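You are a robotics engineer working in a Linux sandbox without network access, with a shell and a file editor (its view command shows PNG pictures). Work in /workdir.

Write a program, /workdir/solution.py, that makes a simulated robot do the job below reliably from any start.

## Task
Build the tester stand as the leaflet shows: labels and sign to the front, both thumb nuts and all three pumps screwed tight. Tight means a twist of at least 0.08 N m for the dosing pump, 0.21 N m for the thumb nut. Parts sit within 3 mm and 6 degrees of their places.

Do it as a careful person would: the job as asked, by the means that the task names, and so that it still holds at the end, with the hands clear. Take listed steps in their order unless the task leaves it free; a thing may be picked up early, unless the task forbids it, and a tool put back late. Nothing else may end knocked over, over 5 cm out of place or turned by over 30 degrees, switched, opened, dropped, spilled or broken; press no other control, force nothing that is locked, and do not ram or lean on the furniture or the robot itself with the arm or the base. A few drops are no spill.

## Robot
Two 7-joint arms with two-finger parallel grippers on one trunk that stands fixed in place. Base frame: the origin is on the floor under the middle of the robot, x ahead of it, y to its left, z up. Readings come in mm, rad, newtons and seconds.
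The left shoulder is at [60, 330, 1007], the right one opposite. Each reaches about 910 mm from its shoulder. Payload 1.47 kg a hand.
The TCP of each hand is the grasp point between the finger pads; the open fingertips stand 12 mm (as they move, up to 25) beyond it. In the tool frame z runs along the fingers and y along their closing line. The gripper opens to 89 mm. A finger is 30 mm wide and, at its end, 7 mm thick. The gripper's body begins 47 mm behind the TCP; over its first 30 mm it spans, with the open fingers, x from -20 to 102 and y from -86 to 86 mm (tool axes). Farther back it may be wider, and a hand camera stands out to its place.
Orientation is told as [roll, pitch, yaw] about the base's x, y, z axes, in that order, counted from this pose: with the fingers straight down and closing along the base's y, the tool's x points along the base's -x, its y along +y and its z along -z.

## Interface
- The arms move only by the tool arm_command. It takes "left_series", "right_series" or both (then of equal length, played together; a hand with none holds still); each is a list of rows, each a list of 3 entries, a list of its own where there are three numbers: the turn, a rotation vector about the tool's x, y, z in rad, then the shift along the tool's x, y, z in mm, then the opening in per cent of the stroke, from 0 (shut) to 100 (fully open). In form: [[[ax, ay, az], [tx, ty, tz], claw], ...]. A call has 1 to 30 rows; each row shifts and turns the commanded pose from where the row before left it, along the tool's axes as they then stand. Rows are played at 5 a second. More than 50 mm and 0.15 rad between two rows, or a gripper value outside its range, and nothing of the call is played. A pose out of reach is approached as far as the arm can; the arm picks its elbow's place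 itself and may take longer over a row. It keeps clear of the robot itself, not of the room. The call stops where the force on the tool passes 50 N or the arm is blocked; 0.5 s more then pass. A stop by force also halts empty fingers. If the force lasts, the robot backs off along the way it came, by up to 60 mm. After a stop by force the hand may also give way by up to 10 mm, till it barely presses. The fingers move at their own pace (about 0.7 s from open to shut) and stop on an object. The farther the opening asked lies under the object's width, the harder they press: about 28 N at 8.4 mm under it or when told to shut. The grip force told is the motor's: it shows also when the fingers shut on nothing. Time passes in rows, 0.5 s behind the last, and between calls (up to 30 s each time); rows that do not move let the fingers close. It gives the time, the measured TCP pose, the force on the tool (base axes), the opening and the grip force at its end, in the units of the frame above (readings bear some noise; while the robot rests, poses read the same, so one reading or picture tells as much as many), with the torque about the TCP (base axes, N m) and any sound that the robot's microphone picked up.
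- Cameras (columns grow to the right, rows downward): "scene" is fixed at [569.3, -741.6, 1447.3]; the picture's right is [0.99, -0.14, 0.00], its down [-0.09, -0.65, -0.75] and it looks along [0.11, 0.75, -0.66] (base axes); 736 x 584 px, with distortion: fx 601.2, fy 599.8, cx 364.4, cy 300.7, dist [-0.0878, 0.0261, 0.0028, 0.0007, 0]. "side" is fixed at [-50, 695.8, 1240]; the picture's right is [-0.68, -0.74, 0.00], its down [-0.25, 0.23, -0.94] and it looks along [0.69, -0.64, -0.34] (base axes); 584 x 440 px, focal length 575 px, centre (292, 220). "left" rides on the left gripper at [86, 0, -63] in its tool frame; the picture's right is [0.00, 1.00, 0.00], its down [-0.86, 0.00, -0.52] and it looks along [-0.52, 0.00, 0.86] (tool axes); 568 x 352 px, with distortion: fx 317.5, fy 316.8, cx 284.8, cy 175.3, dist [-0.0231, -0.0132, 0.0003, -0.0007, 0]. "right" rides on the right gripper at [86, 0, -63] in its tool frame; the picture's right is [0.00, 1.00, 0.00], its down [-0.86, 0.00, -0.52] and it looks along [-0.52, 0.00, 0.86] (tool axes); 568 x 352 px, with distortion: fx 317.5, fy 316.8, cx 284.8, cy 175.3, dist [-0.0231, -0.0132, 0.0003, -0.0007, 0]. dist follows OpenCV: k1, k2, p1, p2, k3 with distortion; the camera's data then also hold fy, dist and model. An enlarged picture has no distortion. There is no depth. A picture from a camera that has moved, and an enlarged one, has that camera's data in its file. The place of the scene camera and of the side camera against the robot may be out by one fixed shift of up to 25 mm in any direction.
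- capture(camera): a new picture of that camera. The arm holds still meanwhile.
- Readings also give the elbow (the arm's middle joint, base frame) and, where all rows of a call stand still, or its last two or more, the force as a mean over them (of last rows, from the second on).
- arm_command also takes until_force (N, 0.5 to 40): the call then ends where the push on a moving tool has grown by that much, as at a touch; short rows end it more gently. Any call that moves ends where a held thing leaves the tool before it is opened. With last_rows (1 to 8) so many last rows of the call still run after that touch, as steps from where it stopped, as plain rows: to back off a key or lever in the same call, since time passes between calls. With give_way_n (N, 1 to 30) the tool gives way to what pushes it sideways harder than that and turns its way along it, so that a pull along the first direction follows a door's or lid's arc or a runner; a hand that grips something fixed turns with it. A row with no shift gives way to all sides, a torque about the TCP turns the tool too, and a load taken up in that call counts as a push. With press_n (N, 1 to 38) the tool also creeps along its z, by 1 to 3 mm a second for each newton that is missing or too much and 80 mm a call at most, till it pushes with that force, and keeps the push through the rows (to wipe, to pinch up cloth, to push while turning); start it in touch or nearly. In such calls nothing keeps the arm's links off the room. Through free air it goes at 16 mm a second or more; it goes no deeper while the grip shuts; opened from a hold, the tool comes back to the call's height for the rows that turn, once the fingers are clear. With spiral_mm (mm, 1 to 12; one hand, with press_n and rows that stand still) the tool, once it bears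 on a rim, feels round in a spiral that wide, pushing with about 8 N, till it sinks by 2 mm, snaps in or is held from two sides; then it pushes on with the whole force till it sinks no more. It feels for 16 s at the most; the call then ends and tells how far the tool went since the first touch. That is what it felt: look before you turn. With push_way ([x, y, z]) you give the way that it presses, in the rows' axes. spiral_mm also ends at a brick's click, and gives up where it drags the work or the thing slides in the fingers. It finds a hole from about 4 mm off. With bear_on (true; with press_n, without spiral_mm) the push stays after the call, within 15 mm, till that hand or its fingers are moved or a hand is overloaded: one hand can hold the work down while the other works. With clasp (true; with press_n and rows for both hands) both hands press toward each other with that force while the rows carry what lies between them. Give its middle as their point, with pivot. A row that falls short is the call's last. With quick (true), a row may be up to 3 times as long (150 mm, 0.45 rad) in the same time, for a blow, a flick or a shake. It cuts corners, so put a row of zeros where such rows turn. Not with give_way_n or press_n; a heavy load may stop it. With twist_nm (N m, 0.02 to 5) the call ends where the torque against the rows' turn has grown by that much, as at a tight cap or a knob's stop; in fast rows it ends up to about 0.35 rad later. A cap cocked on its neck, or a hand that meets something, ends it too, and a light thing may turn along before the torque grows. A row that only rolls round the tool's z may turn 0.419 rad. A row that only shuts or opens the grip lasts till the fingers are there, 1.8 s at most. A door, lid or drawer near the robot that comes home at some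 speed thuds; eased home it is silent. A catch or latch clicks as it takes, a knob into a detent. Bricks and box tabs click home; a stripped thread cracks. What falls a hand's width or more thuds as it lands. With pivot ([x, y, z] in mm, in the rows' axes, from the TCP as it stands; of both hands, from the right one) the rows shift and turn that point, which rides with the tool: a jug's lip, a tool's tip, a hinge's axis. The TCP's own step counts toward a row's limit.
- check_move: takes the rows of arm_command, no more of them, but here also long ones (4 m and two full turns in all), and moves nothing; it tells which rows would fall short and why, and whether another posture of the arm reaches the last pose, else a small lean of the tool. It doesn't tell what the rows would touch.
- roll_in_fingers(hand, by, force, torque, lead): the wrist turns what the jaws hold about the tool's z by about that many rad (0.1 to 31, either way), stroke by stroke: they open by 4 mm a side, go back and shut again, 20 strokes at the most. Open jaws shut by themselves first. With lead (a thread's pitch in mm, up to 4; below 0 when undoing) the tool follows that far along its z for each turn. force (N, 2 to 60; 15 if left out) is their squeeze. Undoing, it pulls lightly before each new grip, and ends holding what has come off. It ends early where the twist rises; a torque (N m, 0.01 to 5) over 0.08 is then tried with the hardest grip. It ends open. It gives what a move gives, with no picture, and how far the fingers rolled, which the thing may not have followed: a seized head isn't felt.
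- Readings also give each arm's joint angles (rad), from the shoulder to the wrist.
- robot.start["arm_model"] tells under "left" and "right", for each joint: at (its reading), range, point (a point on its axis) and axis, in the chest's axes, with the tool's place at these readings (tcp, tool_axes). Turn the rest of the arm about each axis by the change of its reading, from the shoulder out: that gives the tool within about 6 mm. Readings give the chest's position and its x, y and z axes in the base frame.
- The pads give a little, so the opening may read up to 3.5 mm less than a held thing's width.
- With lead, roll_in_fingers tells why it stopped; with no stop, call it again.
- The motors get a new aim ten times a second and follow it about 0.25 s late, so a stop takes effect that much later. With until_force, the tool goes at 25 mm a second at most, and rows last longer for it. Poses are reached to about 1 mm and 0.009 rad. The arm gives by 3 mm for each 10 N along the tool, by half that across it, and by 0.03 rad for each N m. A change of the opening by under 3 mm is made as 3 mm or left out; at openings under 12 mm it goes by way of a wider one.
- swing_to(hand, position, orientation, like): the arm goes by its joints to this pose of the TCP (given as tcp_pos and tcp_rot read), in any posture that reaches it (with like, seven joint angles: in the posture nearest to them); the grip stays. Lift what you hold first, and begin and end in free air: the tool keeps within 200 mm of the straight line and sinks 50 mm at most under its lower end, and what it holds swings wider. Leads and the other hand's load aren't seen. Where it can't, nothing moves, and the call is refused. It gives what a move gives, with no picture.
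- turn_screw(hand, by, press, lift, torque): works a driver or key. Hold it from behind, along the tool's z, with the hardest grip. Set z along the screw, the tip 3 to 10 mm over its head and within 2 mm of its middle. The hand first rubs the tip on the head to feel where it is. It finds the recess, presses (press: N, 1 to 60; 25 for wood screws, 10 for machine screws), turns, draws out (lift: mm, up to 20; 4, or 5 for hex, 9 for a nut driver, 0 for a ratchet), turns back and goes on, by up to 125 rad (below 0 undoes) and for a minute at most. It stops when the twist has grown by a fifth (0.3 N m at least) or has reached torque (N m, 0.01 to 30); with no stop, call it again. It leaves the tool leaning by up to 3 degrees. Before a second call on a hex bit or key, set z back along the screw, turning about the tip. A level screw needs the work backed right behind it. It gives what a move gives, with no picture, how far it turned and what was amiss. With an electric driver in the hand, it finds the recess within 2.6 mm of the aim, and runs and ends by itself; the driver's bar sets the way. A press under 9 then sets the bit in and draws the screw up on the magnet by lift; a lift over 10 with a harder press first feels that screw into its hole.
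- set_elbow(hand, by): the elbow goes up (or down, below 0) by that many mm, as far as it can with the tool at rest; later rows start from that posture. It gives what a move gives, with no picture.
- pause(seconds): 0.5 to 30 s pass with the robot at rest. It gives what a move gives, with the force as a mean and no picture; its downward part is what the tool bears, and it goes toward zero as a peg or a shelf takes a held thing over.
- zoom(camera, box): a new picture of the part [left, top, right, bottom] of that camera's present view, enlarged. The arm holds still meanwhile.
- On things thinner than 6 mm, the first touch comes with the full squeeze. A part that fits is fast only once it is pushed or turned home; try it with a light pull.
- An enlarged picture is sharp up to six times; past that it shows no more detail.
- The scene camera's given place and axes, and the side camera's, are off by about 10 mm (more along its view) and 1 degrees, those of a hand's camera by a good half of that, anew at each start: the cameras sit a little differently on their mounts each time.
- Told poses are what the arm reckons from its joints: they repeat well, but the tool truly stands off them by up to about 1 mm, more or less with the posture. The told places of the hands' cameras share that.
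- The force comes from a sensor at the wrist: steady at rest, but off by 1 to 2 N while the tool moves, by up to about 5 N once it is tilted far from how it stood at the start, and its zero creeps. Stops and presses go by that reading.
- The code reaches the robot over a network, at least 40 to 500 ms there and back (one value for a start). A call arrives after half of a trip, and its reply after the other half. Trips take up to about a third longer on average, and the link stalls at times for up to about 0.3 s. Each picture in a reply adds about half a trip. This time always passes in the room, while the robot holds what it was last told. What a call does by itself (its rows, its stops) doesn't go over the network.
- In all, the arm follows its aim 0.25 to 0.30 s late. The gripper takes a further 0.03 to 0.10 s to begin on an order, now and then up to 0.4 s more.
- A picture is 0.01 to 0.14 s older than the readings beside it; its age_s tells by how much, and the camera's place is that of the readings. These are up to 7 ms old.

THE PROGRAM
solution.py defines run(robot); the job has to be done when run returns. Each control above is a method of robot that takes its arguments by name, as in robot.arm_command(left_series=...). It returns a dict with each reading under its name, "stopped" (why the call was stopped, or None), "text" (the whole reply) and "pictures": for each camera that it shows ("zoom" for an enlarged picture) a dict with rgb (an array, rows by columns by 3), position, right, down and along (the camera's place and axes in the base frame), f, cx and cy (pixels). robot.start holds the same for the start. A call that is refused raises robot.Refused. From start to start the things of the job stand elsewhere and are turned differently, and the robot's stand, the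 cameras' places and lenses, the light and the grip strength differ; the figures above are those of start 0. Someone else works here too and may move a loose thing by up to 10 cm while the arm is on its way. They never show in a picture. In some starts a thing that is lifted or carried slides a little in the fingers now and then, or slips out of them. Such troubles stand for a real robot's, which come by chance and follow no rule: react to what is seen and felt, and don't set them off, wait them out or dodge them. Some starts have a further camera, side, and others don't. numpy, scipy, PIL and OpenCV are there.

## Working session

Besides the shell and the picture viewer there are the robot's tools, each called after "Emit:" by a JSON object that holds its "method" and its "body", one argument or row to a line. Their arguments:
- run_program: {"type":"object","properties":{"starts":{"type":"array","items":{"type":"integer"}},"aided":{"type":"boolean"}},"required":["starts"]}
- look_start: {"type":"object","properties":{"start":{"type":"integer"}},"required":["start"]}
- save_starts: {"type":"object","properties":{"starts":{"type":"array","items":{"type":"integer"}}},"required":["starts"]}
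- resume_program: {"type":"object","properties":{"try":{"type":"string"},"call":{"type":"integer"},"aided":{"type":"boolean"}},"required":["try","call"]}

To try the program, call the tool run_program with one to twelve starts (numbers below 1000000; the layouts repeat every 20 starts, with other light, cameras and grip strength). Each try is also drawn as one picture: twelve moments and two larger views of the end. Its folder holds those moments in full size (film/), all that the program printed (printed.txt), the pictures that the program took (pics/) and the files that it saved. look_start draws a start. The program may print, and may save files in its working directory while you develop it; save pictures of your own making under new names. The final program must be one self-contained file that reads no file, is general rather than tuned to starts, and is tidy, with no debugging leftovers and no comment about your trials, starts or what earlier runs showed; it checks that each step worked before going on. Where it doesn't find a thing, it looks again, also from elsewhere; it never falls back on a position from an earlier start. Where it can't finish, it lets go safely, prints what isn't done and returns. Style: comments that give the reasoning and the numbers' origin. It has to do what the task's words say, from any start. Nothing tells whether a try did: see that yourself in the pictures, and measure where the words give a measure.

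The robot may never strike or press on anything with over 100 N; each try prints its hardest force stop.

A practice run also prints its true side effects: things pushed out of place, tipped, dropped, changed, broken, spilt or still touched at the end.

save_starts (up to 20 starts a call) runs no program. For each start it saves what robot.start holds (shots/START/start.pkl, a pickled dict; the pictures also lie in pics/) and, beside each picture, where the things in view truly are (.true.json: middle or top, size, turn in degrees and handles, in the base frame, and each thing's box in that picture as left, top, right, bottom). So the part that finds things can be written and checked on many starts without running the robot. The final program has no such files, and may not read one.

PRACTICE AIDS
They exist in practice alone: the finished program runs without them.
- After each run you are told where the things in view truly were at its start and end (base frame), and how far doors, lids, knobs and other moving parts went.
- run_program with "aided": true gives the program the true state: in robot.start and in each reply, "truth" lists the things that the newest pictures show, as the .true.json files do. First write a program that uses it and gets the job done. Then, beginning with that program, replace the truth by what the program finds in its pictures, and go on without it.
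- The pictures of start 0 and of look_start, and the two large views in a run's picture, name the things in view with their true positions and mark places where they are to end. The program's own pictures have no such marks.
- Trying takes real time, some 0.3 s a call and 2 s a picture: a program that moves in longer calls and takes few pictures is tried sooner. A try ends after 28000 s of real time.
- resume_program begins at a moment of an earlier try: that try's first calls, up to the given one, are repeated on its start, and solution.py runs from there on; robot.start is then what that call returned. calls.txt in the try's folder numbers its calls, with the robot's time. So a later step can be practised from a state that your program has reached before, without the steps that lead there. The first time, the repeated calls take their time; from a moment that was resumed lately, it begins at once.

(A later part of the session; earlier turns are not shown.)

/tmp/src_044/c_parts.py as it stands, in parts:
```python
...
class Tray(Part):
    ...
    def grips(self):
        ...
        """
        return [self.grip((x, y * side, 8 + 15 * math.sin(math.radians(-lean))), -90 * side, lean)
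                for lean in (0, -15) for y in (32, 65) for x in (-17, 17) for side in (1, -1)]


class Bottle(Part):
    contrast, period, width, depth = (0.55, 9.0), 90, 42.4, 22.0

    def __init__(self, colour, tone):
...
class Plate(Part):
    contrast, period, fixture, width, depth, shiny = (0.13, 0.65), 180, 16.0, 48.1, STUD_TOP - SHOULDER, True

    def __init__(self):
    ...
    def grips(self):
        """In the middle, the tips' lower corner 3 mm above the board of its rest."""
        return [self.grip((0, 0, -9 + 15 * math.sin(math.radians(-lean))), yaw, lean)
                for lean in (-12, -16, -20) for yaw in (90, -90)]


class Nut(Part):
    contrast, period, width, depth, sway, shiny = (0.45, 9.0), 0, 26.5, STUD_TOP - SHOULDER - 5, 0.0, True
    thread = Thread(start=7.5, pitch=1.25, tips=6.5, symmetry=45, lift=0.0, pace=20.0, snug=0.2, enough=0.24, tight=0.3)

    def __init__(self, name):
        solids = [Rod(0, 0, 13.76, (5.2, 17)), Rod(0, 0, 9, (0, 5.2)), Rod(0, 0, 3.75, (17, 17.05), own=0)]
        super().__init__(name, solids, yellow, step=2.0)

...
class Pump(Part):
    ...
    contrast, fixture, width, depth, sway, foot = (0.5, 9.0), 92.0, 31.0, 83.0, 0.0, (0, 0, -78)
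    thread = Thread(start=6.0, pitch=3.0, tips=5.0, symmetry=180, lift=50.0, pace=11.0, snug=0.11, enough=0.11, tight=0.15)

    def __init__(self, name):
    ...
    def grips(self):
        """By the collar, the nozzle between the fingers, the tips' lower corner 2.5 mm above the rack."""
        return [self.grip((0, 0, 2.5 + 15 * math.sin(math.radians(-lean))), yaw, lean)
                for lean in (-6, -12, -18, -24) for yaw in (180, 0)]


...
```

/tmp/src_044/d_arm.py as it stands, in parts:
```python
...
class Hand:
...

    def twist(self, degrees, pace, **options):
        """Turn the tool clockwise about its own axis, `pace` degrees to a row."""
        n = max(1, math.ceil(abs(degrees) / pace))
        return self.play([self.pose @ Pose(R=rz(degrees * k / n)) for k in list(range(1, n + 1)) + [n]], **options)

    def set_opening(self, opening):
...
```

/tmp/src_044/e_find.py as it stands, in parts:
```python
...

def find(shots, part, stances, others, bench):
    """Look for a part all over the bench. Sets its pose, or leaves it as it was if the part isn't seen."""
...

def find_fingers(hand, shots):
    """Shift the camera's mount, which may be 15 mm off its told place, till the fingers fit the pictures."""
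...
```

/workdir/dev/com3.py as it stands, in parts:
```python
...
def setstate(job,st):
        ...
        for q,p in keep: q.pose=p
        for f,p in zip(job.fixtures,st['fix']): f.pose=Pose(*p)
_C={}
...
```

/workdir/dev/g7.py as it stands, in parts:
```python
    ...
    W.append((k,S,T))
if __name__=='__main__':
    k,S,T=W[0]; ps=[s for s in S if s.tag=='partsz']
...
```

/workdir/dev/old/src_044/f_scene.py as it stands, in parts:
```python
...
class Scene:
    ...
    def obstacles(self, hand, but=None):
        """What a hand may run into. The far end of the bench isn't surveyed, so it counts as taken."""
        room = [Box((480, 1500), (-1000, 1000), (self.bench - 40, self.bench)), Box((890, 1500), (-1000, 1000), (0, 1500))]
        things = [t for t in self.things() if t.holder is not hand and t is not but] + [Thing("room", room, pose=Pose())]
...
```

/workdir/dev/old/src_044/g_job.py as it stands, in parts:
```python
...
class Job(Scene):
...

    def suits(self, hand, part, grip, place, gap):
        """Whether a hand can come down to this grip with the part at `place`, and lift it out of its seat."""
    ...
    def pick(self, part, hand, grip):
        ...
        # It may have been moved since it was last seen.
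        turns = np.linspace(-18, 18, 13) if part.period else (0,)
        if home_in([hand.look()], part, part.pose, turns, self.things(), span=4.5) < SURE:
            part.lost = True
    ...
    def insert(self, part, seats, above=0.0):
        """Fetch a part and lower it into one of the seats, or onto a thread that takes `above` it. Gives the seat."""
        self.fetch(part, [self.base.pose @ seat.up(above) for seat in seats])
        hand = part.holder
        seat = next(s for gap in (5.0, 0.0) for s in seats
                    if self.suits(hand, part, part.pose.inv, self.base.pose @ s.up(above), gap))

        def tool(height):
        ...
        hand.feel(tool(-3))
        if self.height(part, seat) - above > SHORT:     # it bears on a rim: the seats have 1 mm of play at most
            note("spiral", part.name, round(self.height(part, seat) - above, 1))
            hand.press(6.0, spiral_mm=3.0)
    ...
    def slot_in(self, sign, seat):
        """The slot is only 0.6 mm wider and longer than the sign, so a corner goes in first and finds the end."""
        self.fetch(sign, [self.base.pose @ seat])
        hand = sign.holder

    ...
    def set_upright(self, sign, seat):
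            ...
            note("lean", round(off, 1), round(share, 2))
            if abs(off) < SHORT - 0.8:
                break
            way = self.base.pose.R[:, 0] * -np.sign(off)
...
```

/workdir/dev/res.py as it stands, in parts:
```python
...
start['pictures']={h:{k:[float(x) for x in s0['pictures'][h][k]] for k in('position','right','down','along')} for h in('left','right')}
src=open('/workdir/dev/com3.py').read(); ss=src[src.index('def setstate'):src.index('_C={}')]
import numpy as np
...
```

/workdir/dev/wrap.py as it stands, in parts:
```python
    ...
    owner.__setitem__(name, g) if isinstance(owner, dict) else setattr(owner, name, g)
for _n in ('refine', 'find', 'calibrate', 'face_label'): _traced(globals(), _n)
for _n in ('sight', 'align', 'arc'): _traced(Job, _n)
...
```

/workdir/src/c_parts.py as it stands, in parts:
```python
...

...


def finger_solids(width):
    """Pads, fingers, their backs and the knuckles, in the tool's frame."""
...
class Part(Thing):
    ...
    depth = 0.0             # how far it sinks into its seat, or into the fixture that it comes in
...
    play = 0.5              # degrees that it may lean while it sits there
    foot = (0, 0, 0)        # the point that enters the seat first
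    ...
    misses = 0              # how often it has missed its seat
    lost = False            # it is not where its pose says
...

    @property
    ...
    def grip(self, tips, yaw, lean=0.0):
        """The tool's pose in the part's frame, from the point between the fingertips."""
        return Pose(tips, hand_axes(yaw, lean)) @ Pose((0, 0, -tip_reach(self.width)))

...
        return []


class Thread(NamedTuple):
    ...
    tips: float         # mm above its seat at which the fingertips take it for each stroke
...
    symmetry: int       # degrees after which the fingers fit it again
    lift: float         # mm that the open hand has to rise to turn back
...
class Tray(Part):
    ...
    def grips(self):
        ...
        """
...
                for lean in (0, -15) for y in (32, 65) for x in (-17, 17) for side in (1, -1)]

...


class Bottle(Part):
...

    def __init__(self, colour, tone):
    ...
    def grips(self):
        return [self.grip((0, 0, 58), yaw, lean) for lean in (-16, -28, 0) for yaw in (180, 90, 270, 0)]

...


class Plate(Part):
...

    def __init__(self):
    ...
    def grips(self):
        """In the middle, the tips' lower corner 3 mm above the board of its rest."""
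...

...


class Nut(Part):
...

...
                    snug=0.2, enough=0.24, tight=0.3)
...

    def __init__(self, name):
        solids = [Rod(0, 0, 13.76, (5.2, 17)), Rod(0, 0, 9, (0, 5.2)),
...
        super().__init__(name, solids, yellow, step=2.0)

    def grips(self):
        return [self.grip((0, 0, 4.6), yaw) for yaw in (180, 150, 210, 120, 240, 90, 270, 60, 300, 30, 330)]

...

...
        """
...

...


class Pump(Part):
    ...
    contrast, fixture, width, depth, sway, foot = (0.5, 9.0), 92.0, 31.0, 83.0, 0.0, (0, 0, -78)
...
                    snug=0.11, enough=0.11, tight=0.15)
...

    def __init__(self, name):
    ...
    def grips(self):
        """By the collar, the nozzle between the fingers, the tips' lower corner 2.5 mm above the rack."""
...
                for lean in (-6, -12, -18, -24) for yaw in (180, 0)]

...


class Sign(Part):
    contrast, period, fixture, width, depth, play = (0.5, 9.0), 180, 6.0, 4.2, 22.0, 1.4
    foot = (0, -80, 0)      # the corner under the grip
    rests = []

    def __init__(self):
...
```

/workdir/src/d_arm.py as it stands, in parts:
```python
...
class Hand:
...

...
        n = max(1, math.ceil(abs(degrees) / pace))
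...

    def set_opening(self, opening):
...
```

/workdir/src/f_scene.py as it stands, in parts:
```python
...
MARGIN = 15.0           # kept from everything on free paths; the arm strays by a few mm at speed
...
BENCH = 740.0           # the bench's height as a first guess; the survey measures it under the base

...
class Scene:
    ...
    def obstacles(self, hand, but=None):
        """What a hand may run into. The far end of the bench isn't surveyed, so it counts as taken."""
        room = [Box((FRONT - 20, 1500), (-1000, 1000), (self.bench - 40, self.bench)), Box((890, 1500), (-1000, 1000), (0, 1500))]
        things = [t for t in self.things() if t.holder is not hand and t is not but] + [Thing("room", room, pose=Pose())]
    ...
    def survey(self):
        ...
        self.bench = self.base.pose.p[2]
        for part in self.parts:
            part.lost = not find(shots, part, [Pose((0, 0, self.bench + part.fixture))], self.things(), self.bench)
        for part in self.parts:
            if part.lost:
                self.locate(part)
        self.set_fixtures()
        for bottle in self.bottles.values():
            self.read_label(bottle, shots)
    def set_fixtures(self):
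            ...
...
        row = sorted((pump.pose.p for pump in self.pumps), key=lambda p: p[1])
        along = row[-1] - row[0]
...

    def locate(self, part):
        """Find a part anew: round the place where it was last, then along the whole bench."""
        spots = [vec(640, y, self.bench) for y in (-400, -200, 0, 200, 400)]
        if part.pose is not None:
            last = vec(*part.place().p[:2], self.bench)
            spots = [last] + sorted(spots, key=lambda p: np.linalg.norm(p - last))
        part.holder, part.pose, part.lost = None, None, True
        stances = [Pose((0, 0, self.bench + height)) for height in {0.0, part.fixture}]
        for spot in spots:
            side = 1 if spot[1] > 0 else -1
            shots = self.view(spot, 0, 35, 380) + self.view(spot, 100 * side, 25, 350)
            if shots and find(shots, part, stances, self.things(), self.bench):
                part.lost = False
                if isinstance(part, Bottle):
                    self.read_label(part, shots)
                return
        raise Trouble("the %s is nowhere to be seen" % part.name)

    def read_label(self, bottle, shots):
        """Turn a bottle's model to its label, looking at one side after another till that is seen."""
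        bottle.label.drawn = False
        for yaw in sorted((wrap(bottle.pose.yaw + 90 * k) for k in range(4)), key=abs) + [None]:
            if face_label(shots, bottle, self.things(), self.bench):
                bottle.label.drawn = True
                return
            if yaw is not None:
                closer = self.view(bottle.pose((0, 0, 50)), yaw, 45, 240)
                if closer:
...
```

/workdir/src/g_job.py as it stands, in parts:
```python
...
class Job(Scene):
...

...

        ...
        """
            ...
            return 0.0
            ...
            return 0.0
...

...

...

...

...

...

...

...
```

```bash
cd /workdir && cp -r src /tmp/src_044 && mkdir -p dev/old && cp -r src dev/old/src_044 && cat > /tmp/e.py <<'E'
exec(open('/workdir/dev/ed.py').read())
P='src/c_parts.py'
sub(P,
'''    play = 0.5  ''','''    rim = 6.0               # height above its seat of the lowest rim that it may catch on
    play = 0.5  ''',
'''    lost = False            # it is not where its pose says
''','''    lost = False            # it is not where its pose says
    home = None             # where it was laid out
    stances = [Pose()]      # how it may come to lie on a level top when it is dropped
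    rests = [Pose()]        # how it may be put aside on the bench
''',
'''        return Pose(tips, hand_axes(yaw, lean)) @ Pose((0, 0, -tip_reach(self.width)))
''','''        return Pose(tips, hand_axes(yaw, lean)) @ Pose((0, 0, -tip_reach(self.width)))

    def odd_grips(self):
        """Grips for when it lies so that none of its usual `grips` will do."""
        return []
''',
'''    symmetry: int ''','''    facet: float        # degrees from its own yaw to where the pads lie flat on it
    symmetry: int ''',
'''        return [self.grip((x, y * side, 8 + 15 * math.sin(math.radians(-lean))), -90 * side, lean)
                for lean in (0, -15) for y in (32, 65) for x in (-17, 17) for side in (1, -1)]
''','''        return [self.grip((x, y * side, 8 + dip(lean)), -90 * side, lean)
                for lean in (0, -15) for y in (32, 65) for x in (-17, 17) for side in (1, -1)]

    def odd_grips(self):
        return [self.grip((x, y, 6 + dip(lean)), yaw, lean)
                for y in (0, 32, -32, 65, -65) for lean in (0, -15, 15, -30) for x in (-17, 17) for yaw in (90, -90)]
''',
'''def finger_solids(width):''','''def dip(lean):
    """How far the lower corner of a leaning fingertip, 30 mm wide, lies under its middle."""
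    return 15 * math.sin(math.radians(abs(lean)))


def finger_solids(width):''',
'''    contrast, period, width, depth = (0.55, 9.0), 90, 42.4, 22.0
''','''    contrast, period, width, depth, rim = (0.55, 9.0), 90, 42.4, 22.0, 22.0
    stances = [Pose(), Pose((0, 0, 21.4), ry(90))]
''',
'''for lean in (-16, -28, 0) for yaw in (180, 90, 270, 0)]
''','''for lean in (-16, -28, 0) for yaw in (180, 90, 270, 0)]

    def odd_grips(self):
        """A hand that leans by half a right angle takes it lying and sets it down standing."""
        return [self.grip((0, 0, z), yaw, lean) for z in (50, 68, 32)
                for lean in (45, -45, 55, -55, 35, -35, 16, 70, -70, 90, -90) for yaw in (180, 90, 270, 0)]
''',
'''    contrast, period, fixture, width, depth, shiny = (0.13, 0.65), 180, 16.0, 48.1, STUD_TOP - SHOULDER, True
''','''    contrast, period, fixture, width, shiny = (0.13, 0.65), 180, 16.0, 48.1, True
    depth, rim = STUD_TOP - SHOULDER, FLOOR + NECK_TOP - SHOULDER
''',
'''        return [self.grip((0, 0, -9 + 15 * math.sin(math.radians(-lean))), yaw, lean)
                for lean in (-12, -16, -20) for yaw in (90, -90)]
''','''        return [self.grip((0, 0, -9 + dip(lean)), yaw, lean) for lean in (-12, -16, -20) for yaw in (90, -90)]

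    def odd_grips(self):
        """Flat on the bench, the pads get less than 3 mm of its edges, and only with an upright hand."""
        tips = [(-7 + dip(lean), lean) for lean in (0, -12, 12, -24, 24, -36)] + [(-2, 0), (1.1, 0)]
        return [self.grip((0, y, z), yaw, lean) for y in (0, 35, -35, 70, -70, 105, -105) for z, lean in tips for yaw in (90, -90)]
''',
'''    contrast, period, width, depth, sway, shiny = (0.45, 9.0), 0, 26.5, STUD_TOP - SHOULDER - 5, 0.0, True
    thread = Thread(start=7.5, pitch=1.25, tips=6.5, symmetry=45, lift=0.0, pace=20.0, snug=0.2, enough=0.24, tight=0.3)
''','''    """Its thread takes with the hub down only."""

    contrast, period, width, depth, rim, sway, shiny = (0.45, 9.0), 0, 26.5, STUD_TOP - SHOULDER - 5, 14.0, 0.0, True
    thread = Thread(start=7.5, pitch=1.25, tips=6.5, facet=0.0, symmetry=45, lift=0.0, pace=20.0,
                    snug=0.2, enough=0.24, tight=0.3)
    on_edge, flipped = Pose((0, 0, 13), ry(90)), Pose((0, 0, 17), rx(180))
    stances = [Pose(), flipped, on_edge]
    rests = [Pose(), flipped] + [Pose((0, 0, 13), ry(90) @ rz(yaw)) for yaw in range(0, 360, 45)]
''',
'''        solids = [Rod(0, 0, 13.76, (5.2, 17)), Rod(0, 0, 9, (0, 5.2)), Rod(0, 0, 3.75, (17, 17.05), own=0)]
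''','''        solids = [Rod(0, 0, 13.76, (5.2, 17)), Rod(0, 0, 9, (0, 5.2)),
                  Rod(0, 0, 3.75, (17, 17.05), own=0), Rod(0, 0, 3.75, (-0.05, 0), own=0)]
''',
'''for yaw in (180, 150, 210, 120, 240, 90, 270, 60, 300, 30, 330)]
''','''for yaw in (180, 150, 210, 120, 240, 90, 270, 60, 300, 30, 330)]

    def odd_grips(self):
        """With the pads' lower corner 6 mm off its axis, from either end.

        At -55 degrees the hand can give it a quarter turn without meeting the bench, so it is turned over in two moves.
        """
        def leaning(lean):
            return self.grip((np.sign(lean) * (15 * math.cos(math.radians(lean)) - 6), 0, 2.2 + dip(lean)), 0, lean)

        return [end @ Pose(R=rz(yaw)) @ leaning(lean)
                for lean in (0, -15, 15, -30, 30, -55) for end in (Pose(), self.flipped) for yaw in range(0, 360, 45)]
''',
'''    thread = Thread(start=6.0, pitch=3.0, tips=5.0, symmetry=180, lift=50.0, pace=11.0, snug=0.11, enough=0.11, tight=0.15)
''','''    # The collar has a rib every 15 degrees. Taken on the crests, it rolls off them in the fingers.
    thread = Thread(start=6.0, pitch=3.0, tips=5.0, facet=7.5, symmetry=180, lift=50.0, pace=11.0,
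                    snug=0.11, enough=0.11, tight=0.15)
    stances = [Pose((0, 0, 15.5), ry(90) @ rz(roll)) for roll in (115, -115, 60, -60, 0)]
    rests = stances[:2]     # lying, the nozzle on the bench
''',
'''        return [self.grip((0, 0, 2.5 + 15 * math.sin(math.radians(-lean))), yaw, lean)
                for lean in (-6, -12, -18, -24) for yaw in (180, 0)]
''','''        return [self.grip((0, 0, 2.5 + dip(lean)), yaw + self.thread.facet, lean)
                for lean in (-6, -12, -18, -24) for yaw in (180, 0)]

    def odd_grips(self):
        """Aslant or across the collar, just past its axis, wherever the nozzle leaves room for the fingers."""
        grips = [self.grip((0, 0, 6), yaw, lean) @ Pose((0, 0, 2.5))
                 for lean in (45, -45, 55, -55, 35, 90, -90, 0, -20, 20) for yaw in np.arange(0, 360, 7.5)]
        nozzle, fingers = self.solids[3], surface(finger_solids(self.width), 3.0)
        return [grip for grip in grips if nozzle.distance(grip(fingers)).min() > 1.0]
''',
'''    foot = (0, -80, 0)      # the corner under the grip
''','''    foot = (0, -80, 0)      # the corner under the grip
    rests = []
''')

sub('src/d_arm.py',
'''    def twist(self, degrees, pace, **options):
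        """Turn the tool clockwise about its own axis, `pace` degrees to a row."""
        n = max(1, math.ceil(abs(degrees) / pace))
        return self.play([self.pose @ Pose(R=rz(degrees * k / n)) for k in list(range(1, n + 1)) + [n]], **options)
''','''    def twist(self, degrees, pace, lead=(), **options):
        """Turn the tool clockwise about its own axis: first through the `lead` angles, then `pace` degrees to a row."""
        n = max(1, math.ceil(abs(degrees) / pace))
        angles = list(lead) + [a for a in degrees * np.r_[1:n + 1, n] / n if not lead or a > lead[-1]]
        return self.play([self.pose @ Pose(R=rz(angle)) for angle in angles], **options)
''')

G='src/g_job.py'
cut(G,'    def suits(','    # Taking up and setting down','''    def room(self, part, hand, grip, place):
        """The gap (mm) that a hand has when it comes down to this grip with the part at `place`.

        It is 0 if the arm can't get there or can't lift the part out of its seat.
        """
        tool, foot = place @ grip, grip.inv(part.foot)
        if tool.R[2, 2] > -0.4 or abs(tool.R[2, 1]) > 0.6:      # not from above, or one finger under the other
            return 0.0
        if not (hand.manages(tool, part.play, foot) and hand.manages(tool.up(part.depth + 5), 3.5, foot)):
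            return 0.0
        return self.clearances(hand, [tool, tool.up(25), tool.up(50)], part.opening, part, loaded=False).min()

    def spots(self, part):
        """Poses in which a part can be put aside: on its fixture, or where the bench's front has most room."""
        others, body = [t for t in self.things() if t is not part], surface(part.solids, 8.0)
        points = at_height(grid((20, 20), (460, 20)) + vec(FRONT + 70, 0), self.bench)
        merits = np.min([t.distance(points + 10 * EZ) for t in others], 0).clip(0, 100)
        merits -= 0.05 * np.linalg.norm(points - part.place().p, axis=1)
        spots = [part.home @ Pose(R=rz(yaw)) for yaw in (0, 180)] if part is self.plate else []
        for _ in range(4):
            point = points[merits.argmax()]
            merits[np.linalg.norm(points - point, axis=1) < 110] = -np.inf
            for rest in part.rests:
                for yaw in range(0, 360, 45):
                    spot = Pose(point, rz(yaw)) @ rest.shifted(-rest(part.middle) * vec(1, 1, 0))
                    if spot(body)[:, 0].min() > FRONT + 15 and min(t.distance(spot(body)).min() for t in others) > 15:
                        spots.append(spot)
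        return spots

    def plan(self, part, goals):
        """The next move on the shortest way to one of the goals: a hand, a grip, and the goal or a spot on the way."""
        start = part.place()
        hands = sorted(self.hands, key=lambda h: np.linalg.norm(h.shoulder - start.p))
        usual, odd = ([(hand, grip) for grip in grips for hand in hands] for grips in (part.grips(), part.odd_grips()))
        room = functools.lru_cache(maxsize=None)(lambda hold, place: self.room(part, *hold, place))

        def choices():
            """The ways to hold it where it is, in groups from the best to the worst."""
            if part.holder in self.hands:
                yield [(part.holder, part.pose.inv)]
                return
            for holds in (usual, odd):
                for gap in (5.0, 1.5, 0.8):
                    yield [hold for hold in holds if room(hold, start) > gap]

        places, spots = goals, None
        while places:
            for holds in choices():
                for place in places:
                    for hold in holds:
                        if room(hold, place) > 0.8:
                            return *hold, place
            onward = [hold for hold in usual + odd if any(room(hold, place) > 0.8 for place in places)]
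            spots = self.spots(part) if spots is None else [spot for spot in spots if spot not in places]
            places = [spot for spot in spots if any(room(hold, spot) > 1.5 for hold in onward)]
        part.lost = part.holder not in self.hands
        raise Trouble("no hand can bring the %s from where it is to its place" % part.name)

    def fetch(self, part, seats, above=0.0):
        """Get the part into a hand that can take it to a seat, setting it down on the way if need be. Gives that seat."""
        goals = [self.base.pose @ seat.up(above) for seat in seats]
        for _ in range(5):
            if part.lost:
                self.locate(part)
            hand, grip, place = self.plan(part, goals)
            note("plan", part.name, hand.name, "grip", grip, "tool", part.place() @ grip, "to", place, place @ grip)
            if part.holder is not hand:
                self.pick(part, hand, grip)
            if place in goals:
                return seats[goals.index(place)]
            self.set_down(part, place)
        raise Trouble("the %s does not get any nearer to its place" % part.name)

''')
cut(G,'    def set_down(','    def height(','''    def set_down(self, part, spot):
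        """Put a held part aside. It may tip or roll when it is let go, so it has to be looked for afterwards."""
        tool = spot @ part.pose.inv
        self.travel(part.holder, tool.up(25))
        part.holder.feel(tool.up(-5))
        self.let_go(part, None, spot)
        part.lost = True

''')
sub(G,
'''        self.fetch(part, [self.base.pose @ seat.up(above) for seat in seats])
        hand = part.holder
        seat = next(s for gap in (5.0, 0.0) for s in seats
                    if self.suits(hand, part, part.pose.inv, self.base.pose @ s.up(above), gap))
''','''        seat = self.fetch(part, seats, above)
        hand = part.holder
''',
'''        if self.height(part, seat) - above > SHORT:     # it bears on a rim: the seats have 1 mm of play at most
''','''        if self.height(part, seat) - above > part.rim / 2:      # it bears on a rim: the seats have 1 mm of play at most
''',
'''        if short > SHORT:
            part.misses += 1''','''        if short > part.rim / 2:
            part.misses += 1''',
'''        turns = np.linspace(-18, 18, 13) if part.period else (0,)
''','''        turns = np.linspace(-18, 18, 13) if part.period or part.pose.tilt > 45 else (0,)
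''',
'''        self.fetch(sign, [self.base.pose @ seat])
''','''        self.fetch(sign, [seat])
''',
'''            if abs(off) < SHORT - 0.8:
''','''            if abs(off) < 1.2:      # the measure is good to about a millimetre
''')
sub('src/f_scene.py','''BENCH = 740.0 ''','''FRONT = 500.0           # the bench's front edge
BENCH = 740.0 ''',
'''        self.set_fixtures()
''','''        self.set_fixtures()
''',
'''        row = sorted((pump.pose.p for pump''','''        for part in self.parts:
            part.home = part.pose
        row = sorted((pump.pose.p for pump''',
'''room = [Box((480, 1500)''','''room = [Box((FRONT - 20, 1500)''')
E
python3 /tmp/e.py; cat > /tmp/d.py <<'E'
exec(open('/workdir/dev/com3.py').read())
def note(*a): pass
def chain(job,part,goals,label):
    t=time.time(); print('==',label)
    for _ in range(5):
        try: hand,grip,place=job.plan(part,goals)
        except Trouble as e: print('  ',e); break
        a,b=part.place()@grip,place@grip
        print('  ',hand.name,'tool',a,'cam %.2f'%a.R[2,0],'roll %d str %d'%(hand.roll(a),hand.stretch(a)),'->',b,'cam %.2f'%b.R[2,0],'roll %d str %d'%(hand.roll(b),hand.stretch(b)),'zaxis',np.round(place.R[:,2],1),'%.1fs'%(time.time()-t))
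        if place in goals: break
        part.pose=place
def ck(run,k):
    L,CK=logof(run); job=Job(FakeRobot); setstate(job,CK[k][1]); job.parked=set()
    if k:
        j0=ck(run,0)
        for p,q in zip(job.parts,j0.parts): p.home=q.pose
    return job
if __name__=='__main__':
  job=ck('044_start81',0); steps=list(job.steps())
  for k in range(11):
    job=ck('044_start75',k); j0=ck('044_start75',0); idx=j0.parts.index(list(j0.steps())[k][0]); part=job.parts[idx]; seats=list(j0.steps())[k][2]
    seats=seats if isinstance(seats,list) else [seats]
    goals=[job.base.pose@s.up(part.thread.start if hasattr(part,'thread') else 0) for s in seats]
    chain(job,part,goals,part.name)
    if k==5:
        for lab,p in (('flipped',Pose((551,-257,job.bench))@Nut.flipped),('awkward',Pose((602,39,job.bench))),('awk flipped',Pose((602,39,job.bench))@Nut.flipped),('edge',Pose((580,-200,job.bench),rz(70))@Nut.on_edge)):
            part.pose=p; part.lost=False; chain(job,part,goals,lab)
    if k==1:
        for yaw in (0,90,180,270):
            part.pose=Pose((580,60,job.bench),rz(yaw))@Pose((-50,0,0))@Bottle.stances[1]; part.lost=False; chain(job,part,goals,'lying %d'%yaw)
    if k==4:
        part.pose=Pose((570,200,job.bench),rz(10)); chain(job,part,goals,'plate flat')
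    if k==8:
        goals=[goals[0]@Pose(R=rz(y)) for y in (0,30,-30,60,-60,90,-90,120,-120,150,-150,180)]
        for yaw in (0,90,180,270):
            part.pose=Pose((660,-260,job.bench),rz(yaw))@Pump.stances[0]; part.lost=False; chain(job,part,goals,'pump lying %d'%yaw)
E
python3 /tmp/d.py
```

```text
== drip tray
   right tool (660.3, -318.5, 772.1; yaw 87.6, tilt 0.0) cam 0.00 roll -93 str 524 -> (641.6, -32.7, 786.1; yaw 90.0, tilt 0.0) cam 0.00 roll -117 str 577 zaxis [0. 0. 1.] 0.1s
== orange bottle
   right tool (564.4, 142.8, 820.3; yaw -83.9, tilt 16.0) cam 0.28 roll 57 str 578 -> (710.2, -79.9, 834.6; yaw -89.9, tilt 16.0) cam 0.28 roll 73 str 602 zaxis [0. 0. 1.] 0.1s
== lying 0
   left tool (575.5, 60.0, 780.4; yaw -0.0, tilt 35.0) cam 0.57 roll -153 str 646 -> (690.8, -73.4, 799.5; yaw 0.1, tilt 55.0) cam -0.82 roll -115 str 537 zaxis [0. 0. 1.] 0.2s
== lying 90
   left tool (580.0, 76.7, 777.7; yaw 90.0, tilt 45.0) cam 0.71 roll -88 str 454 -> (693.5, -73.4, 820.6; yaw 0.1, tilt 45.0) cam -0.71 roll -127 str 549 zaxis [0. 0. 1.] 0.3s
== lying 180
   left tool (563.3, 60.0, 777.7; yaw 180.0, tilt 45.0) cam 0.71 roll 54 str 373 -> (693.5, -73.4, 820.6; yaw 0.1, tilt 45.0) cam -0.71 roll -127 str 549 zaxis [0. 0. 1.] 0.2s
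== lying 270
   left tool (580.0, 43.3, 777.7; yaw -90.0, tilt 45.0) cam 0.71 roll 125 str 628 -> (693.5, -73.4, 820.6; yaw 0.1, tilt 45.0) cam -0.71 roll -127 str 549 zaxis [0. 0. 1.] 0.4s
== green bottle
   left tool (546.1, 393.8, 820.3; yaw -172.1, tilt 16.0) cam 0.28 roll 0 str 350 -> (703.6, -1.3, 834.8; yaw -180.0, tilt 16.0) cam 0.28 roll 30 str 592 zaxis [0. 0. 1.] 0.0s
== yellow bottle
   left tool (588.9, 322.8, 820.3; yaw 73.0, tilt 16.0) cam 0.28 roll -110 str 480 -> (709.8, 77.6, 834.7; yaw 90.0, tilt 16.0) cam 0.28 roll -73 str 602 zaxis [0. 0. 1.] 0.1s
== locking plate
   left tool (685.3, 334.0, 772.1; yaw 89.9, tilt 12.0) cam 0.21 roll -94 str 552 -> (710.0, 4.0, 852.6; yaw 90.0, tilt 12.0) cam 0.21 roll -66 str 635 zaxis [0. 0. 1.] 0.0s
== plate flat
   left tool (563.9, 234.5, 763.6; yaw 100.0, tilt 0.0) cam 0.00 roll -69 str 437 -> (710.0, 34.2, 860.0; yaw 90.0, tilt 0.0) cam 0.00 roll -65 str 646 zaxis [0. 0. 1.] 1.0s
== thumb nut
   right tool (597.7, -239.4, 769.0; yaw -180.0, tilt 0.0) cam 0.00 roll -9 str 468 -> (709.2, -127.3, 878.7; yaw 179.9, tilt 0.0) cam 0.00 roll -17 str 615 zaxis [0. 0. 1.] 0.1s
== flipped
   left tool (533.3, -257.0, 768.4; yaw 180.0, tilt 55.0) cam 0.82 roll 82 str 585 -> (549.8, -280.0, 770.4; yaw 0.0, tilt 35.0) cam -0.57 roll -113 str 631 zaxis [1. 0. 0.] 5.0s
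   right tool (590.2, -280.0, 770.4; yaw 180.0, tilt 35.0) cam -0.57 roll -5 str 611 -> (691.5, -127.3, 878.0; yaw 179.9, tilt 55.0) cam 0.82 roll -38 str 425 zaxis [0. 0. 1.] 5.0s
== awkward
   right tool (602.0, 39.0, 766.6; yaw -0.0, tilt 0.0) cam 0.00 roll 145 str 579 -> (709.2, -127.3, 876.3; yaw -0.1, tilt 0.0) cam 0.00 roll 162 str 614 zaxis [0. 0. 1.] 1.0s
== awk flipped
   left tool (584.3, 39.0, 768.4; yaw 180.0, tilt 55.0) cam 0.82 roll 70 str 395 -> (535.7, 205.7, 770.4; yaw 45.0, tilt 35.0) cam -0.57 roll -99 str 364 zaxis [0.7 0.7 0. ] 5.0s
   left tool (564.3, 234.3, 770.4; yaw -135.0, tilt 35.0) cam -0.57 roll 48 str 535 -> (691.5, -127.3, 878.0; yaw 179.9, tilt 55.0) cam 0.82 roll 60 str 565 zaxis [0. 0. 1.] 5.0s
== edge
   right tool (576.0, -211.0, 770.4; yaw 70.0, tilt 35.0) cam -0.57 roll -102 str 395 -> (555.7, -294.3, 770.4; yaw 45.0, tilt 35.0) cam -0.57 roll -117 str 333 zaxis [0.7 0.7 0. ] 5.0s
   right tool (584.3, -265.7, 770.4; yaw -135.0, tilt 35.0) cam -0.57 roll 34 str 579 -> (691.5, -127.3, 878.0; yaw 179.9, tilt 55.0) cam 0.82 roll -38 str 425 zaxis [0. 0. 1.] 5.0s
== thumb nut
   left tool (531.2, -169.7, 769.0; yaw 180.0, tilt 0.0) cam 0.00 roll 46 str 611 -> (708.9, 124.6, 879.0; yaw 180.0, tilt 0.0) cam 0.00 roll 17 str 616 zaxis [0. 0. 1.] 0.1s
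== dosing pump
   right tool (752.3, -371.4, 860.2; yaw -171.1, tilt 6.0) cam 0.10 roll 12 str 599 -> (707.1, -73.1, 883.0; yaw -172.5, tilt 6.0) cam 0.10 roll -14 str 606 zaxis [0. 0. 1.] 0.2s
== dosing pump
   right tool (752.2, -301.4, 860.2; yaw -171.3, tilt 6.0) cam 0.10 roll 6 str 597 -> (706.9, -1.8, 882.5; yaw -172.6, tilt 6.0) cam 0.10 roll -20 str 635 zaxis [0. 0. 1.] 0.2s
== pump lying 0
   no hand can bring the dosing pump from where it is to its place
== pump lying 90
   right tool (655.2, -254.0, 776.7; yaw 90.0, tilt 12.5) cam -0.00 roll -98 str 472 -> (600.9, -234.1, 776.7; yaw 45.0, tilt 12.5) cam -0.00 roll -150 str 444 zaxis [0.7 0.7 0. ] 7.9s
   right tool (612.1, -227.4, 773.2; yaw 45.0, tilt 35.3) cam 0.57 roll -150 str 608 -> (693.8, 7.6, 872.6; yaw -30.1, tilt 55.0) cam -0.82 roll 99 str 561 zaxis [0. 0. 1.] 8.4s
== pump lying 180
   right tool (638.4, -259.3, 770.7; yaw 180.0, tilt 45.1) cam 0.71 roll -18 str 373 -> (700.0, 11.0, 875.6; yaw -52.6, tilt 45.0) cam -0.71 roll 89 str 643 zaxis [0. 0. 1.] 0.4s
== pump lying 270
   right tool (659.3, -281.6, 770.7; yaw -90.0, tilt 45.1) cam 0.71 roll 104 str 531 -> (700.0, 11.0, 875.6; yaw -52.6, tilt 45.0) cam -0.71 roll 89 str 643 zaxis [0. 0. 1.] 0.3s
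== dosing pump
   right tool (749.6, -231.7, 861.3; yaw -171.6, tilt 12.0) cam 0.21 roll 0 str 575 -> (704.7, 70.4, 883.4; yaw -172.5, tilt 12.0) cam 0.21 roll -25 str 645 zaxis [0. 0. 1.] 0.1s
== sign
   left tool (770.1, 245.5, 927.4; yaw 89.8, tilt 50.0) cam 0.77 roll -90 str 648 -> (756.3, -45.8, 936.9; yaw 89.9, tilt 50.0) cam 0.77 roll -74 str 651 zaxis [0. 0. 1.] 0.0s
```

```bash
cd /workdir && cat > /tmp/e.py <<'E'
exec(open('/workdir/dev/ed.py').read())
sub('src/c_parts.py','for lean in (45, -45, 55, -55, 35, 90, -90, 0, -20, 20) for yaw in np.arange(0, 360, 7.5)]',
'for lean in (45, -45, 55, -55, 35, 70, -70, 90, -90, -115, 0, -20, 20) for yaw in np.arange(0, 360, 7.5)]',
'for lean in (45, -45, 55, -55, 35, -35, 16, 70, -70, 90, -90) for','for lean in (45, -45, 55, -55, 35, -35, 16, 70, -70, 90, -90, -115) for')
G='src/g_job.py'
cut(G,'    def stroke(','    # The sign','''    def take_straight(self, hand, part, seat, roll):
        """Take a part that sits on its thread along its axis, the last joint as near under `roll` as the part allows."""
        thread = part.thread

        def tool():
            any_way = Pose((self.base.pose @ seat).p) @ part.grip((0, 0, thread.tips), part.place().yaw + thread.facet)
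            back = thread.symmetry * math.floor((roll - hand.roll(any_way)) / thread.symmetry)
            return Pose(any_way.p, rz(back) @ any_way.R)

        hand.opening = part.opening
        if np.linalg.norm((hand.pose(hand.foot()) - tool().p)[:2]) < 5 and hand.pose.tilt < 5:
            hand.twist(hand.roll(hand.pose) - hand.roll(tool()), 23.0)
        else:
            self.travel(hand, tool().up(APPROACH))
            self.align([hand.look()])
        if thread.lift:
            hand.move(tool().up(thread.lift - 5))
            if hand.feel(tool()):
                raise Trouble("the fingers met something above the %s" % part.name)
        else:
            hand.move(tool())
        self.take_hold(hand, part, part.place().inv @ hand.pose)

    def screwing_hand(self, part, seat):
        tool = Pose((self.base.pose @ seat).p) @ part.grip((0, 0, part.thread.tips), 180)
        hand = min(self.hands, key=lambda h: (h.load is not part, h.stretch(tool) + 3 * (h in self.parked)))
        return hand, *self.arc(hand, part, tool)

    def face_front(self, pump, seat):
        """Turn a pump on its neck till the nozzle points to the front: it comes tight after two full turns."""
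        hand, low, high = self.screwing_hand(pump, seat)
        for _ in range(4):
            shots, put = self.view(pump.place()((0, 0, 34)), 180, 12, 190), pump.pose      # the nozzle stands out from here
            self.align(shots)
            share = home_in(shots, pump, put, np.linspace(-24, 24, 17), self.things(), span=1.5)
            yaw = pump.pose.yaw if share > SURE else put.yaw
            note("nozzle", round(yaw, 1), round(share, 2))
            pump.pose = Pose(put.p, rz(yaw))
            if abs(yaw) < 3:
                return
            self.take_straight(hand, pump, seat, min((yaw + pump.thread.symmetry) / 2, high))
            down, roll = hand.pose, hand.roll(hand.pose)
            fast = hand.feel(down.up(4), 6.0)       # or its thread would take while it is turned
            if not fast:
                hand.twist(np.clip(yaw, roll - high, roll - low), pump.thread.pace)
            hand.feel(Pose(down.p, hand.pose.R))
            self.let_go(pump, self.base, Pose(put.p, rz(pump.place().yaw - self.base.pose.yaw)))
            if fast:
                return

    def stroke(self, hand, thread, end, first):
        """Turn a held part till the last joint is at `end`, pressing lightly. True once it is tight."""
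        # The thread takes only under a push, so the first stroke lets that build up and then starts slowly.
        lead = (0, 0, 0, 0, 1, 2, 4, 6, 9, 13, 19) if first else ()
        while hand.roll(hand.pose) > end + 5:
            stopped = hand.twist(hand.roll(hand.pose) - end, thread.pace, lead, press_n=4.0, twist_nm=thread.snug)
            lead = ()
            if stopped and "torque grew" not in stopped:
                raise Trouble("the %s hand stopped: %s" % (hand.name, stopped))
            if stopped:
                # The stop may be a jolt. A tight thread keeps up its torque through further small steps.
                torques = [0.0, 0.0]
                while len(torques) < 10 and torques[-2] < thread.tight and hand.roll(hand.pose) > end - 3:
                    hand.twist(2.3, 2.3)
                    torques = sorted(torques + [hand.moment[2] - hand.idle])
                if torques[-2] > thread.enough:
                    return True
        return False

    def screw(self, part, seat):
        """Screw a part tight that sits on its thread, held or not, and let go of it."""
        thread, (hand, low, high) = part.thread, self.screwing_hand(part, seat)
        needed, turned = 360 * thread.start / thread.pitch, 0.0
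        while turned < 1.6 * needed:
            if not hand.load:
                self.take_straight(hand, part, seat, high + 2)
            before, tight = hand.roll(hand.pose), False
            try:
                if not turned:
                    hand.press(4.0)
                tight = self.stroke(hand, thread, low, first=not turned)
            finally:        # whatever happens, the hand must not rise with it: it would lift the stand
                turned += before - hand.roll(hand.pose)
                rest = 0.0 if tight else thread.start * max(1 - turned / needed, 0)
                pose = Pose(seat.up(rest).p, rz(part.place().yaw - self.base.pose.yaw))
                note("stroke", part.name, self.base.pose.inv @ part.place(), round(turned), tight)
                self.let_go(part, self.base, pose, APPROACH if tight else thread.lift)
            if tight:
                note("TIGHT", part.name, "turned", round(turned), "yaw", round(pose.yaw))
                return self.check(part)
        part.holder, part.pose, part.lost = None, part.place(), True        # it can't be on its thread: look how it lies
        raise Trouble("the %s does not come tight" % part.name)

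    def screw_on(self, part, seats):
        start = part.thread.start
        if part.holder is self.base:        # an earlier try got it onto its thread
            self.check(part)
        else:
            seat = self.insert(part, seats, start)
            if part.pose.tilt > 1.5 or part in self.pumps:      # it has to be taken straight to be turned
                self.let_go(part, self.base, seat.up(start))
                self.check(part)
            if part in self.pumps:
                self.face_front(part, seat)
        self.screw(part, seats[0])

''')
cut(G,'        for nut, y in zip(sorted(self.nuts','        yield self.sign,','''        yaws = sorted(range(-180, 180, 30), key=abs)
        for nut, y in zip(sorted(self.nuts, key=lambda n: n.place().p[1]), STUDS):
            yield nut, self.screw_on, [Pose((ROW, y, SHOULDER + 5), rz(yaw)) for yaw in yaws]
        for pump, y in zip(sorted(self.pumps, key=lambda p: p.place().p[1]), sorted(POCKETS.values())):
            yield pump, self.screw_on, [Pose((ROW, y, FLOOR + NECK_TOP - 11), rz(yaw)) for yaw in yaws]
''')
cut('src/e_find.py','def find(shots','def find_fingers','''def find(shots, part, stances, others, bench, askew=False):
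    """The poses at which a part is seen on the bench, the likeliest first. `askew`, it may lean on something."""
    found, kept, body = [], part.pose, surface([s for s in part.solids if s.own], 6.0)
    ranked = candidates(shots, part, stances, others, bench)[:3 + len(stances)]
    for fill, pose in ranked:
        if found and fill + 1 < max(merit for merit, _ in found):
            break
        share, pose = home_in(shots, part, pose, yaws_to_try(part, pose)[1], others), part.pose
        if askew:       # more freedom always fits a little better
            leaning = refine(shots, part, others, (5, 5, 8, 10, 10, 4), (8, 5, 3, 2, 2)) - 0.08
            share, pose = (leaning, part.pose) if leaning > share else (share, pose)
        note("cand", part.name, round(fill, 2), round(share, 2), pose, np.round(pose.R[:, 2], 1))
        taken = any((other.distance(pose(body)) < -3).mean() > 0.2 for other in others if isinstance(other, Part))
        if share > SURE and not taken:
            found.append((fill + share, pose))
    part.pose = kept
    return [pose for _, pose in sorted(found, key=lambda f: -f[0])]


''')
F='src/f_scene.py'
sub(F,'''            part.lost = not find(shots, part, [Pose((0, 0, self.bench + part.fixture))], self.things(), self.bench)
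''','''            found = find(shots, part, [Pose((0, 0, self.bench + part.fixture))], self.things(), self.bench)
            part.pose, part.lost = (found[0], False) if found else (None, True)
''')
cut(F,'    def locate(','    def read_label(','''    def locate(self, part):
        """Find a part anew, however it lies: round the place where it was last, then along the whole bench."""
        spots = [vec(640, y, self.bench) for y in (-400, -200, 0, 200, 400)]
        if part.pose is not None:
            last = vec(*part.place()(part.middle)[:2], self.bench)
            spots = [last] + sorted(spots, key=lambda p: np.linalg.norm(p - last))
        part.holder, part.pose, part.lost = None, None, True
        # On the bench, on the base or another low thing, on top of the stand, or in its fixture.
        stances = [stance.up(self.bench + height) for height in (0, FLOOR, SHOULDER + 5) for stance in part.stances]
        stances += [Pose((0, 0, self.bench + part.fixture))] * (part.fixture > 0)
        for spot in spots:
            side, others = 1 if spot[1] > 0 else -1, self.things()
            shots = self.view(spot, 0, 35, 380) + self.view(spot, 100 * side, 25, 350)
            for rough in find(shots, part, stances, others, self.bench, askew=True)[:1] if shots else []:
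                # From afar, neither its height nor which way up it lies is sure.
                part.pose, part.lost = rough, False
                distance = 170 + 0.4 * np.linalg.norm(part.hi - part.lo)
                closer = [shot for yaw in (60, -60, 170) for shot in self.view(rough(part.middle), yaw, 35, distance)]
                part.pose, part.lost = None, True
                for pose in find(closer, part, stances, others, self.bench, askew=True)[:1] if closer else []:
                    part.pose, part.lost = pose, False
                    if isinstance(part, Bottle):
                        self.read_label(part, closer)
                    return
        raise Trouble("the %s is nowhere to be seen" % part.name)

''')
sub(F,'''        for yaw in sorted((wrap(bottle.pose.yaw + 90 * k) for k in range(4)), key=abs) + [None]:
''','''        sides = [bottle.pose.R @ rz(90 * k) @ EX for k in range(4)]
        for yaw in sorted((math.degrees(math.atan2(y, x)) for x, y, _ in sides), key=abs) + [None]:
''')
E
python3 /tmp/e.py; sed -i "s/for _n in ('refine', 'find', 'calibrate', 'face_label')/for _n in ('refine', 'calibrate', 'face_label')/" dev/wrap.py
sed -i "s/        for f,p in zip(job.fixtures,st\['fix'\]): f.pose=Pose(\*p)/&\n        job.plate.home=job.fixtures[0].pose; job.sign.home=job.fixtures[1].pose/" dev/com3.py
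cat > /tmp/d2.py <<'E'
exec(open('/workdir/dev/com3.py').read())
def test(run,ids,pick):
    job,_=at(run,ids[0]); shots=[at(run,i)[1] for i in ids]
    for s in shots: s.hand=job.hands[s.hand.name=='right']
    part=[p for p in job.parts if p.lost][0] if pick is None else job.parts[pick]
    part.pose=None; part.lost=True; part.holder=None
    for h in job.hands: h.load=None
    st=[s.up(job.bench+h) for h in (0,FLOOR,SHOULDER+5) for s in part.stances]+[Pose((0,0,job.bench+part.fixture))]*(part.fixture>0)
    t=time.time(); r=find(shots,part,st,job.things(),job.bench,askew=True); print(run,r[:1],'%.1fs'%(time.time()-t))
    return job,part,shots,r
if __name__=='__main__':
    test('044_start81',[34,35],None)
    test('043_start68',[35,36],None)
    test('033_start50',[24,25],4)
    test('033_start52',[24,25],4)
E
python3 /tmp/d2.py
```

```text
cand thumb nut 0.79 0.76 (548.6, -256.2, 734.8; yaw -0.3, tilt 7.5) [ 0.1 -0.1  1. ]
cand thumb nut 0.79 1.0 (549.7, -257.2, 756.4; yaw -180.0, tilt 0.0) [ 0. -0. -1.]
044_start81 [(549.7, -257.2, 756.4; yaw -180.0, tilt 0.0)] 0.7s
cand thumb nut 0.86 0.63 (590.4, 43.1, 752.7; yaw -18.2, tilt 90.0) [ 0.9 -0.3  0. ]
cand thumb nut 0.82 0.73 (600.9, 39.2, 761.1; yaw -179.9, tilt 5.8) [ 0.1  0.  -1. ]
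cand thumb nut 0.81 0.72 (600.8, 41.0, 739.2; yaw -0.4, tilt 10.0) [ 0.1 -0.1  1. ]
cand thumb nut 0.69 0.73 (601.8, 39.9, 761.3; yaw -179.8, tilt 0.9) [ 0. -0. -1.]
cand thumb nut 0.67 0.58 (605.9, 32.8, 753.7; yaw 0.0, tilt 0.0) [0. 0. 1.]
cand thumb nut 0.61 0.53 (595.1, 38.3, 766.7; yaw -21.2, tilt 90.0) [ 0.9 -0.4  0. ]
043_start68 [(600.9, 39.2, 761.1; yaw -179.9, tilt 5.8)] 1.6s
cand locking plate 0.73 0.83 (639.5, 284.6, 749.0; yaw -9.9, tilt 19.3) [-0.3  0.1  0.9]
cand locking plate 0.73 0.83 (639.6, 284.6, 749.0; yaw -9.9, tilt 19.0) [-0.3  0.1  0.9]
cand locking plate 0.64 0.82 (639.6, 284.6, 748.9; yaw -9.9, tilt 18.9) [-0.3  0.1  0.9]
cand locking plate 0.64 0.47 (641.4, 301.1, 749.8; yaw -9.9, tilt 25.0) [-0.4  0.1  0.9]
cand locking plate 0.63 0.15 (806.0, 556.7, 841.2; yaw -60.6, tilt 0.0) [0. 0. 1.]
cand locking plate 0.62 0.48 (636.0, 269.8, 749.9; yaw -9.9, tilt 25.1) [-0.4  0.1  0.9]
cand locking plate 0.62 0.48 (641.4, 301.2, 749.8; yaw -9.9, tilt 25.1) [-0.4  0.1  0.9]
033_start50 [(639.5, 284.6, 749.0; yaw -9.9, tilt 19.3)] 5.0s
cand locking plate 0.71 0.87 (646.9, 234.2, 753.9; yaw -2.9, tilt 13.2) [-0.2  0.1  1. ]
cand locking plate 0.71 0.87 (646.9, 234.2, 753.9; yaw -2.9, tilt 13.2) [-0.2  0.1  1. ]
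cand locking plate 0.67 0.61 (643.4, 162.6, 758.0; yaw -2.8, tilt 11.4) [-0.2  0.1  1. ]
cand locking plate 0.67 0.61 (643.4, 162.6, 758.0; yaw -2.8, tilt 11.4) [-0.2  0.1  1. ]
cand locking plate 0.66 0.51 (646.1, 215.9, 755.3; yaw -2.8, tilt 11.2) [-0.2  0.1  1. ]
cand locking plate 0.65 0.51 (646.1, 216.0, 755.3; yaw -2.8, tilt 11.3) [-0.2  0.1  1. ]
cand locking plate 0.64 0.52 (647.4, 243.8, 753.9; yaw -2.8, tilt 12.1) [-0.2  0.1  1. ]
033_start52 [(646.9, 234.2, 753.9; yaw -2.9, tilt 13.2)] 5.4s
```

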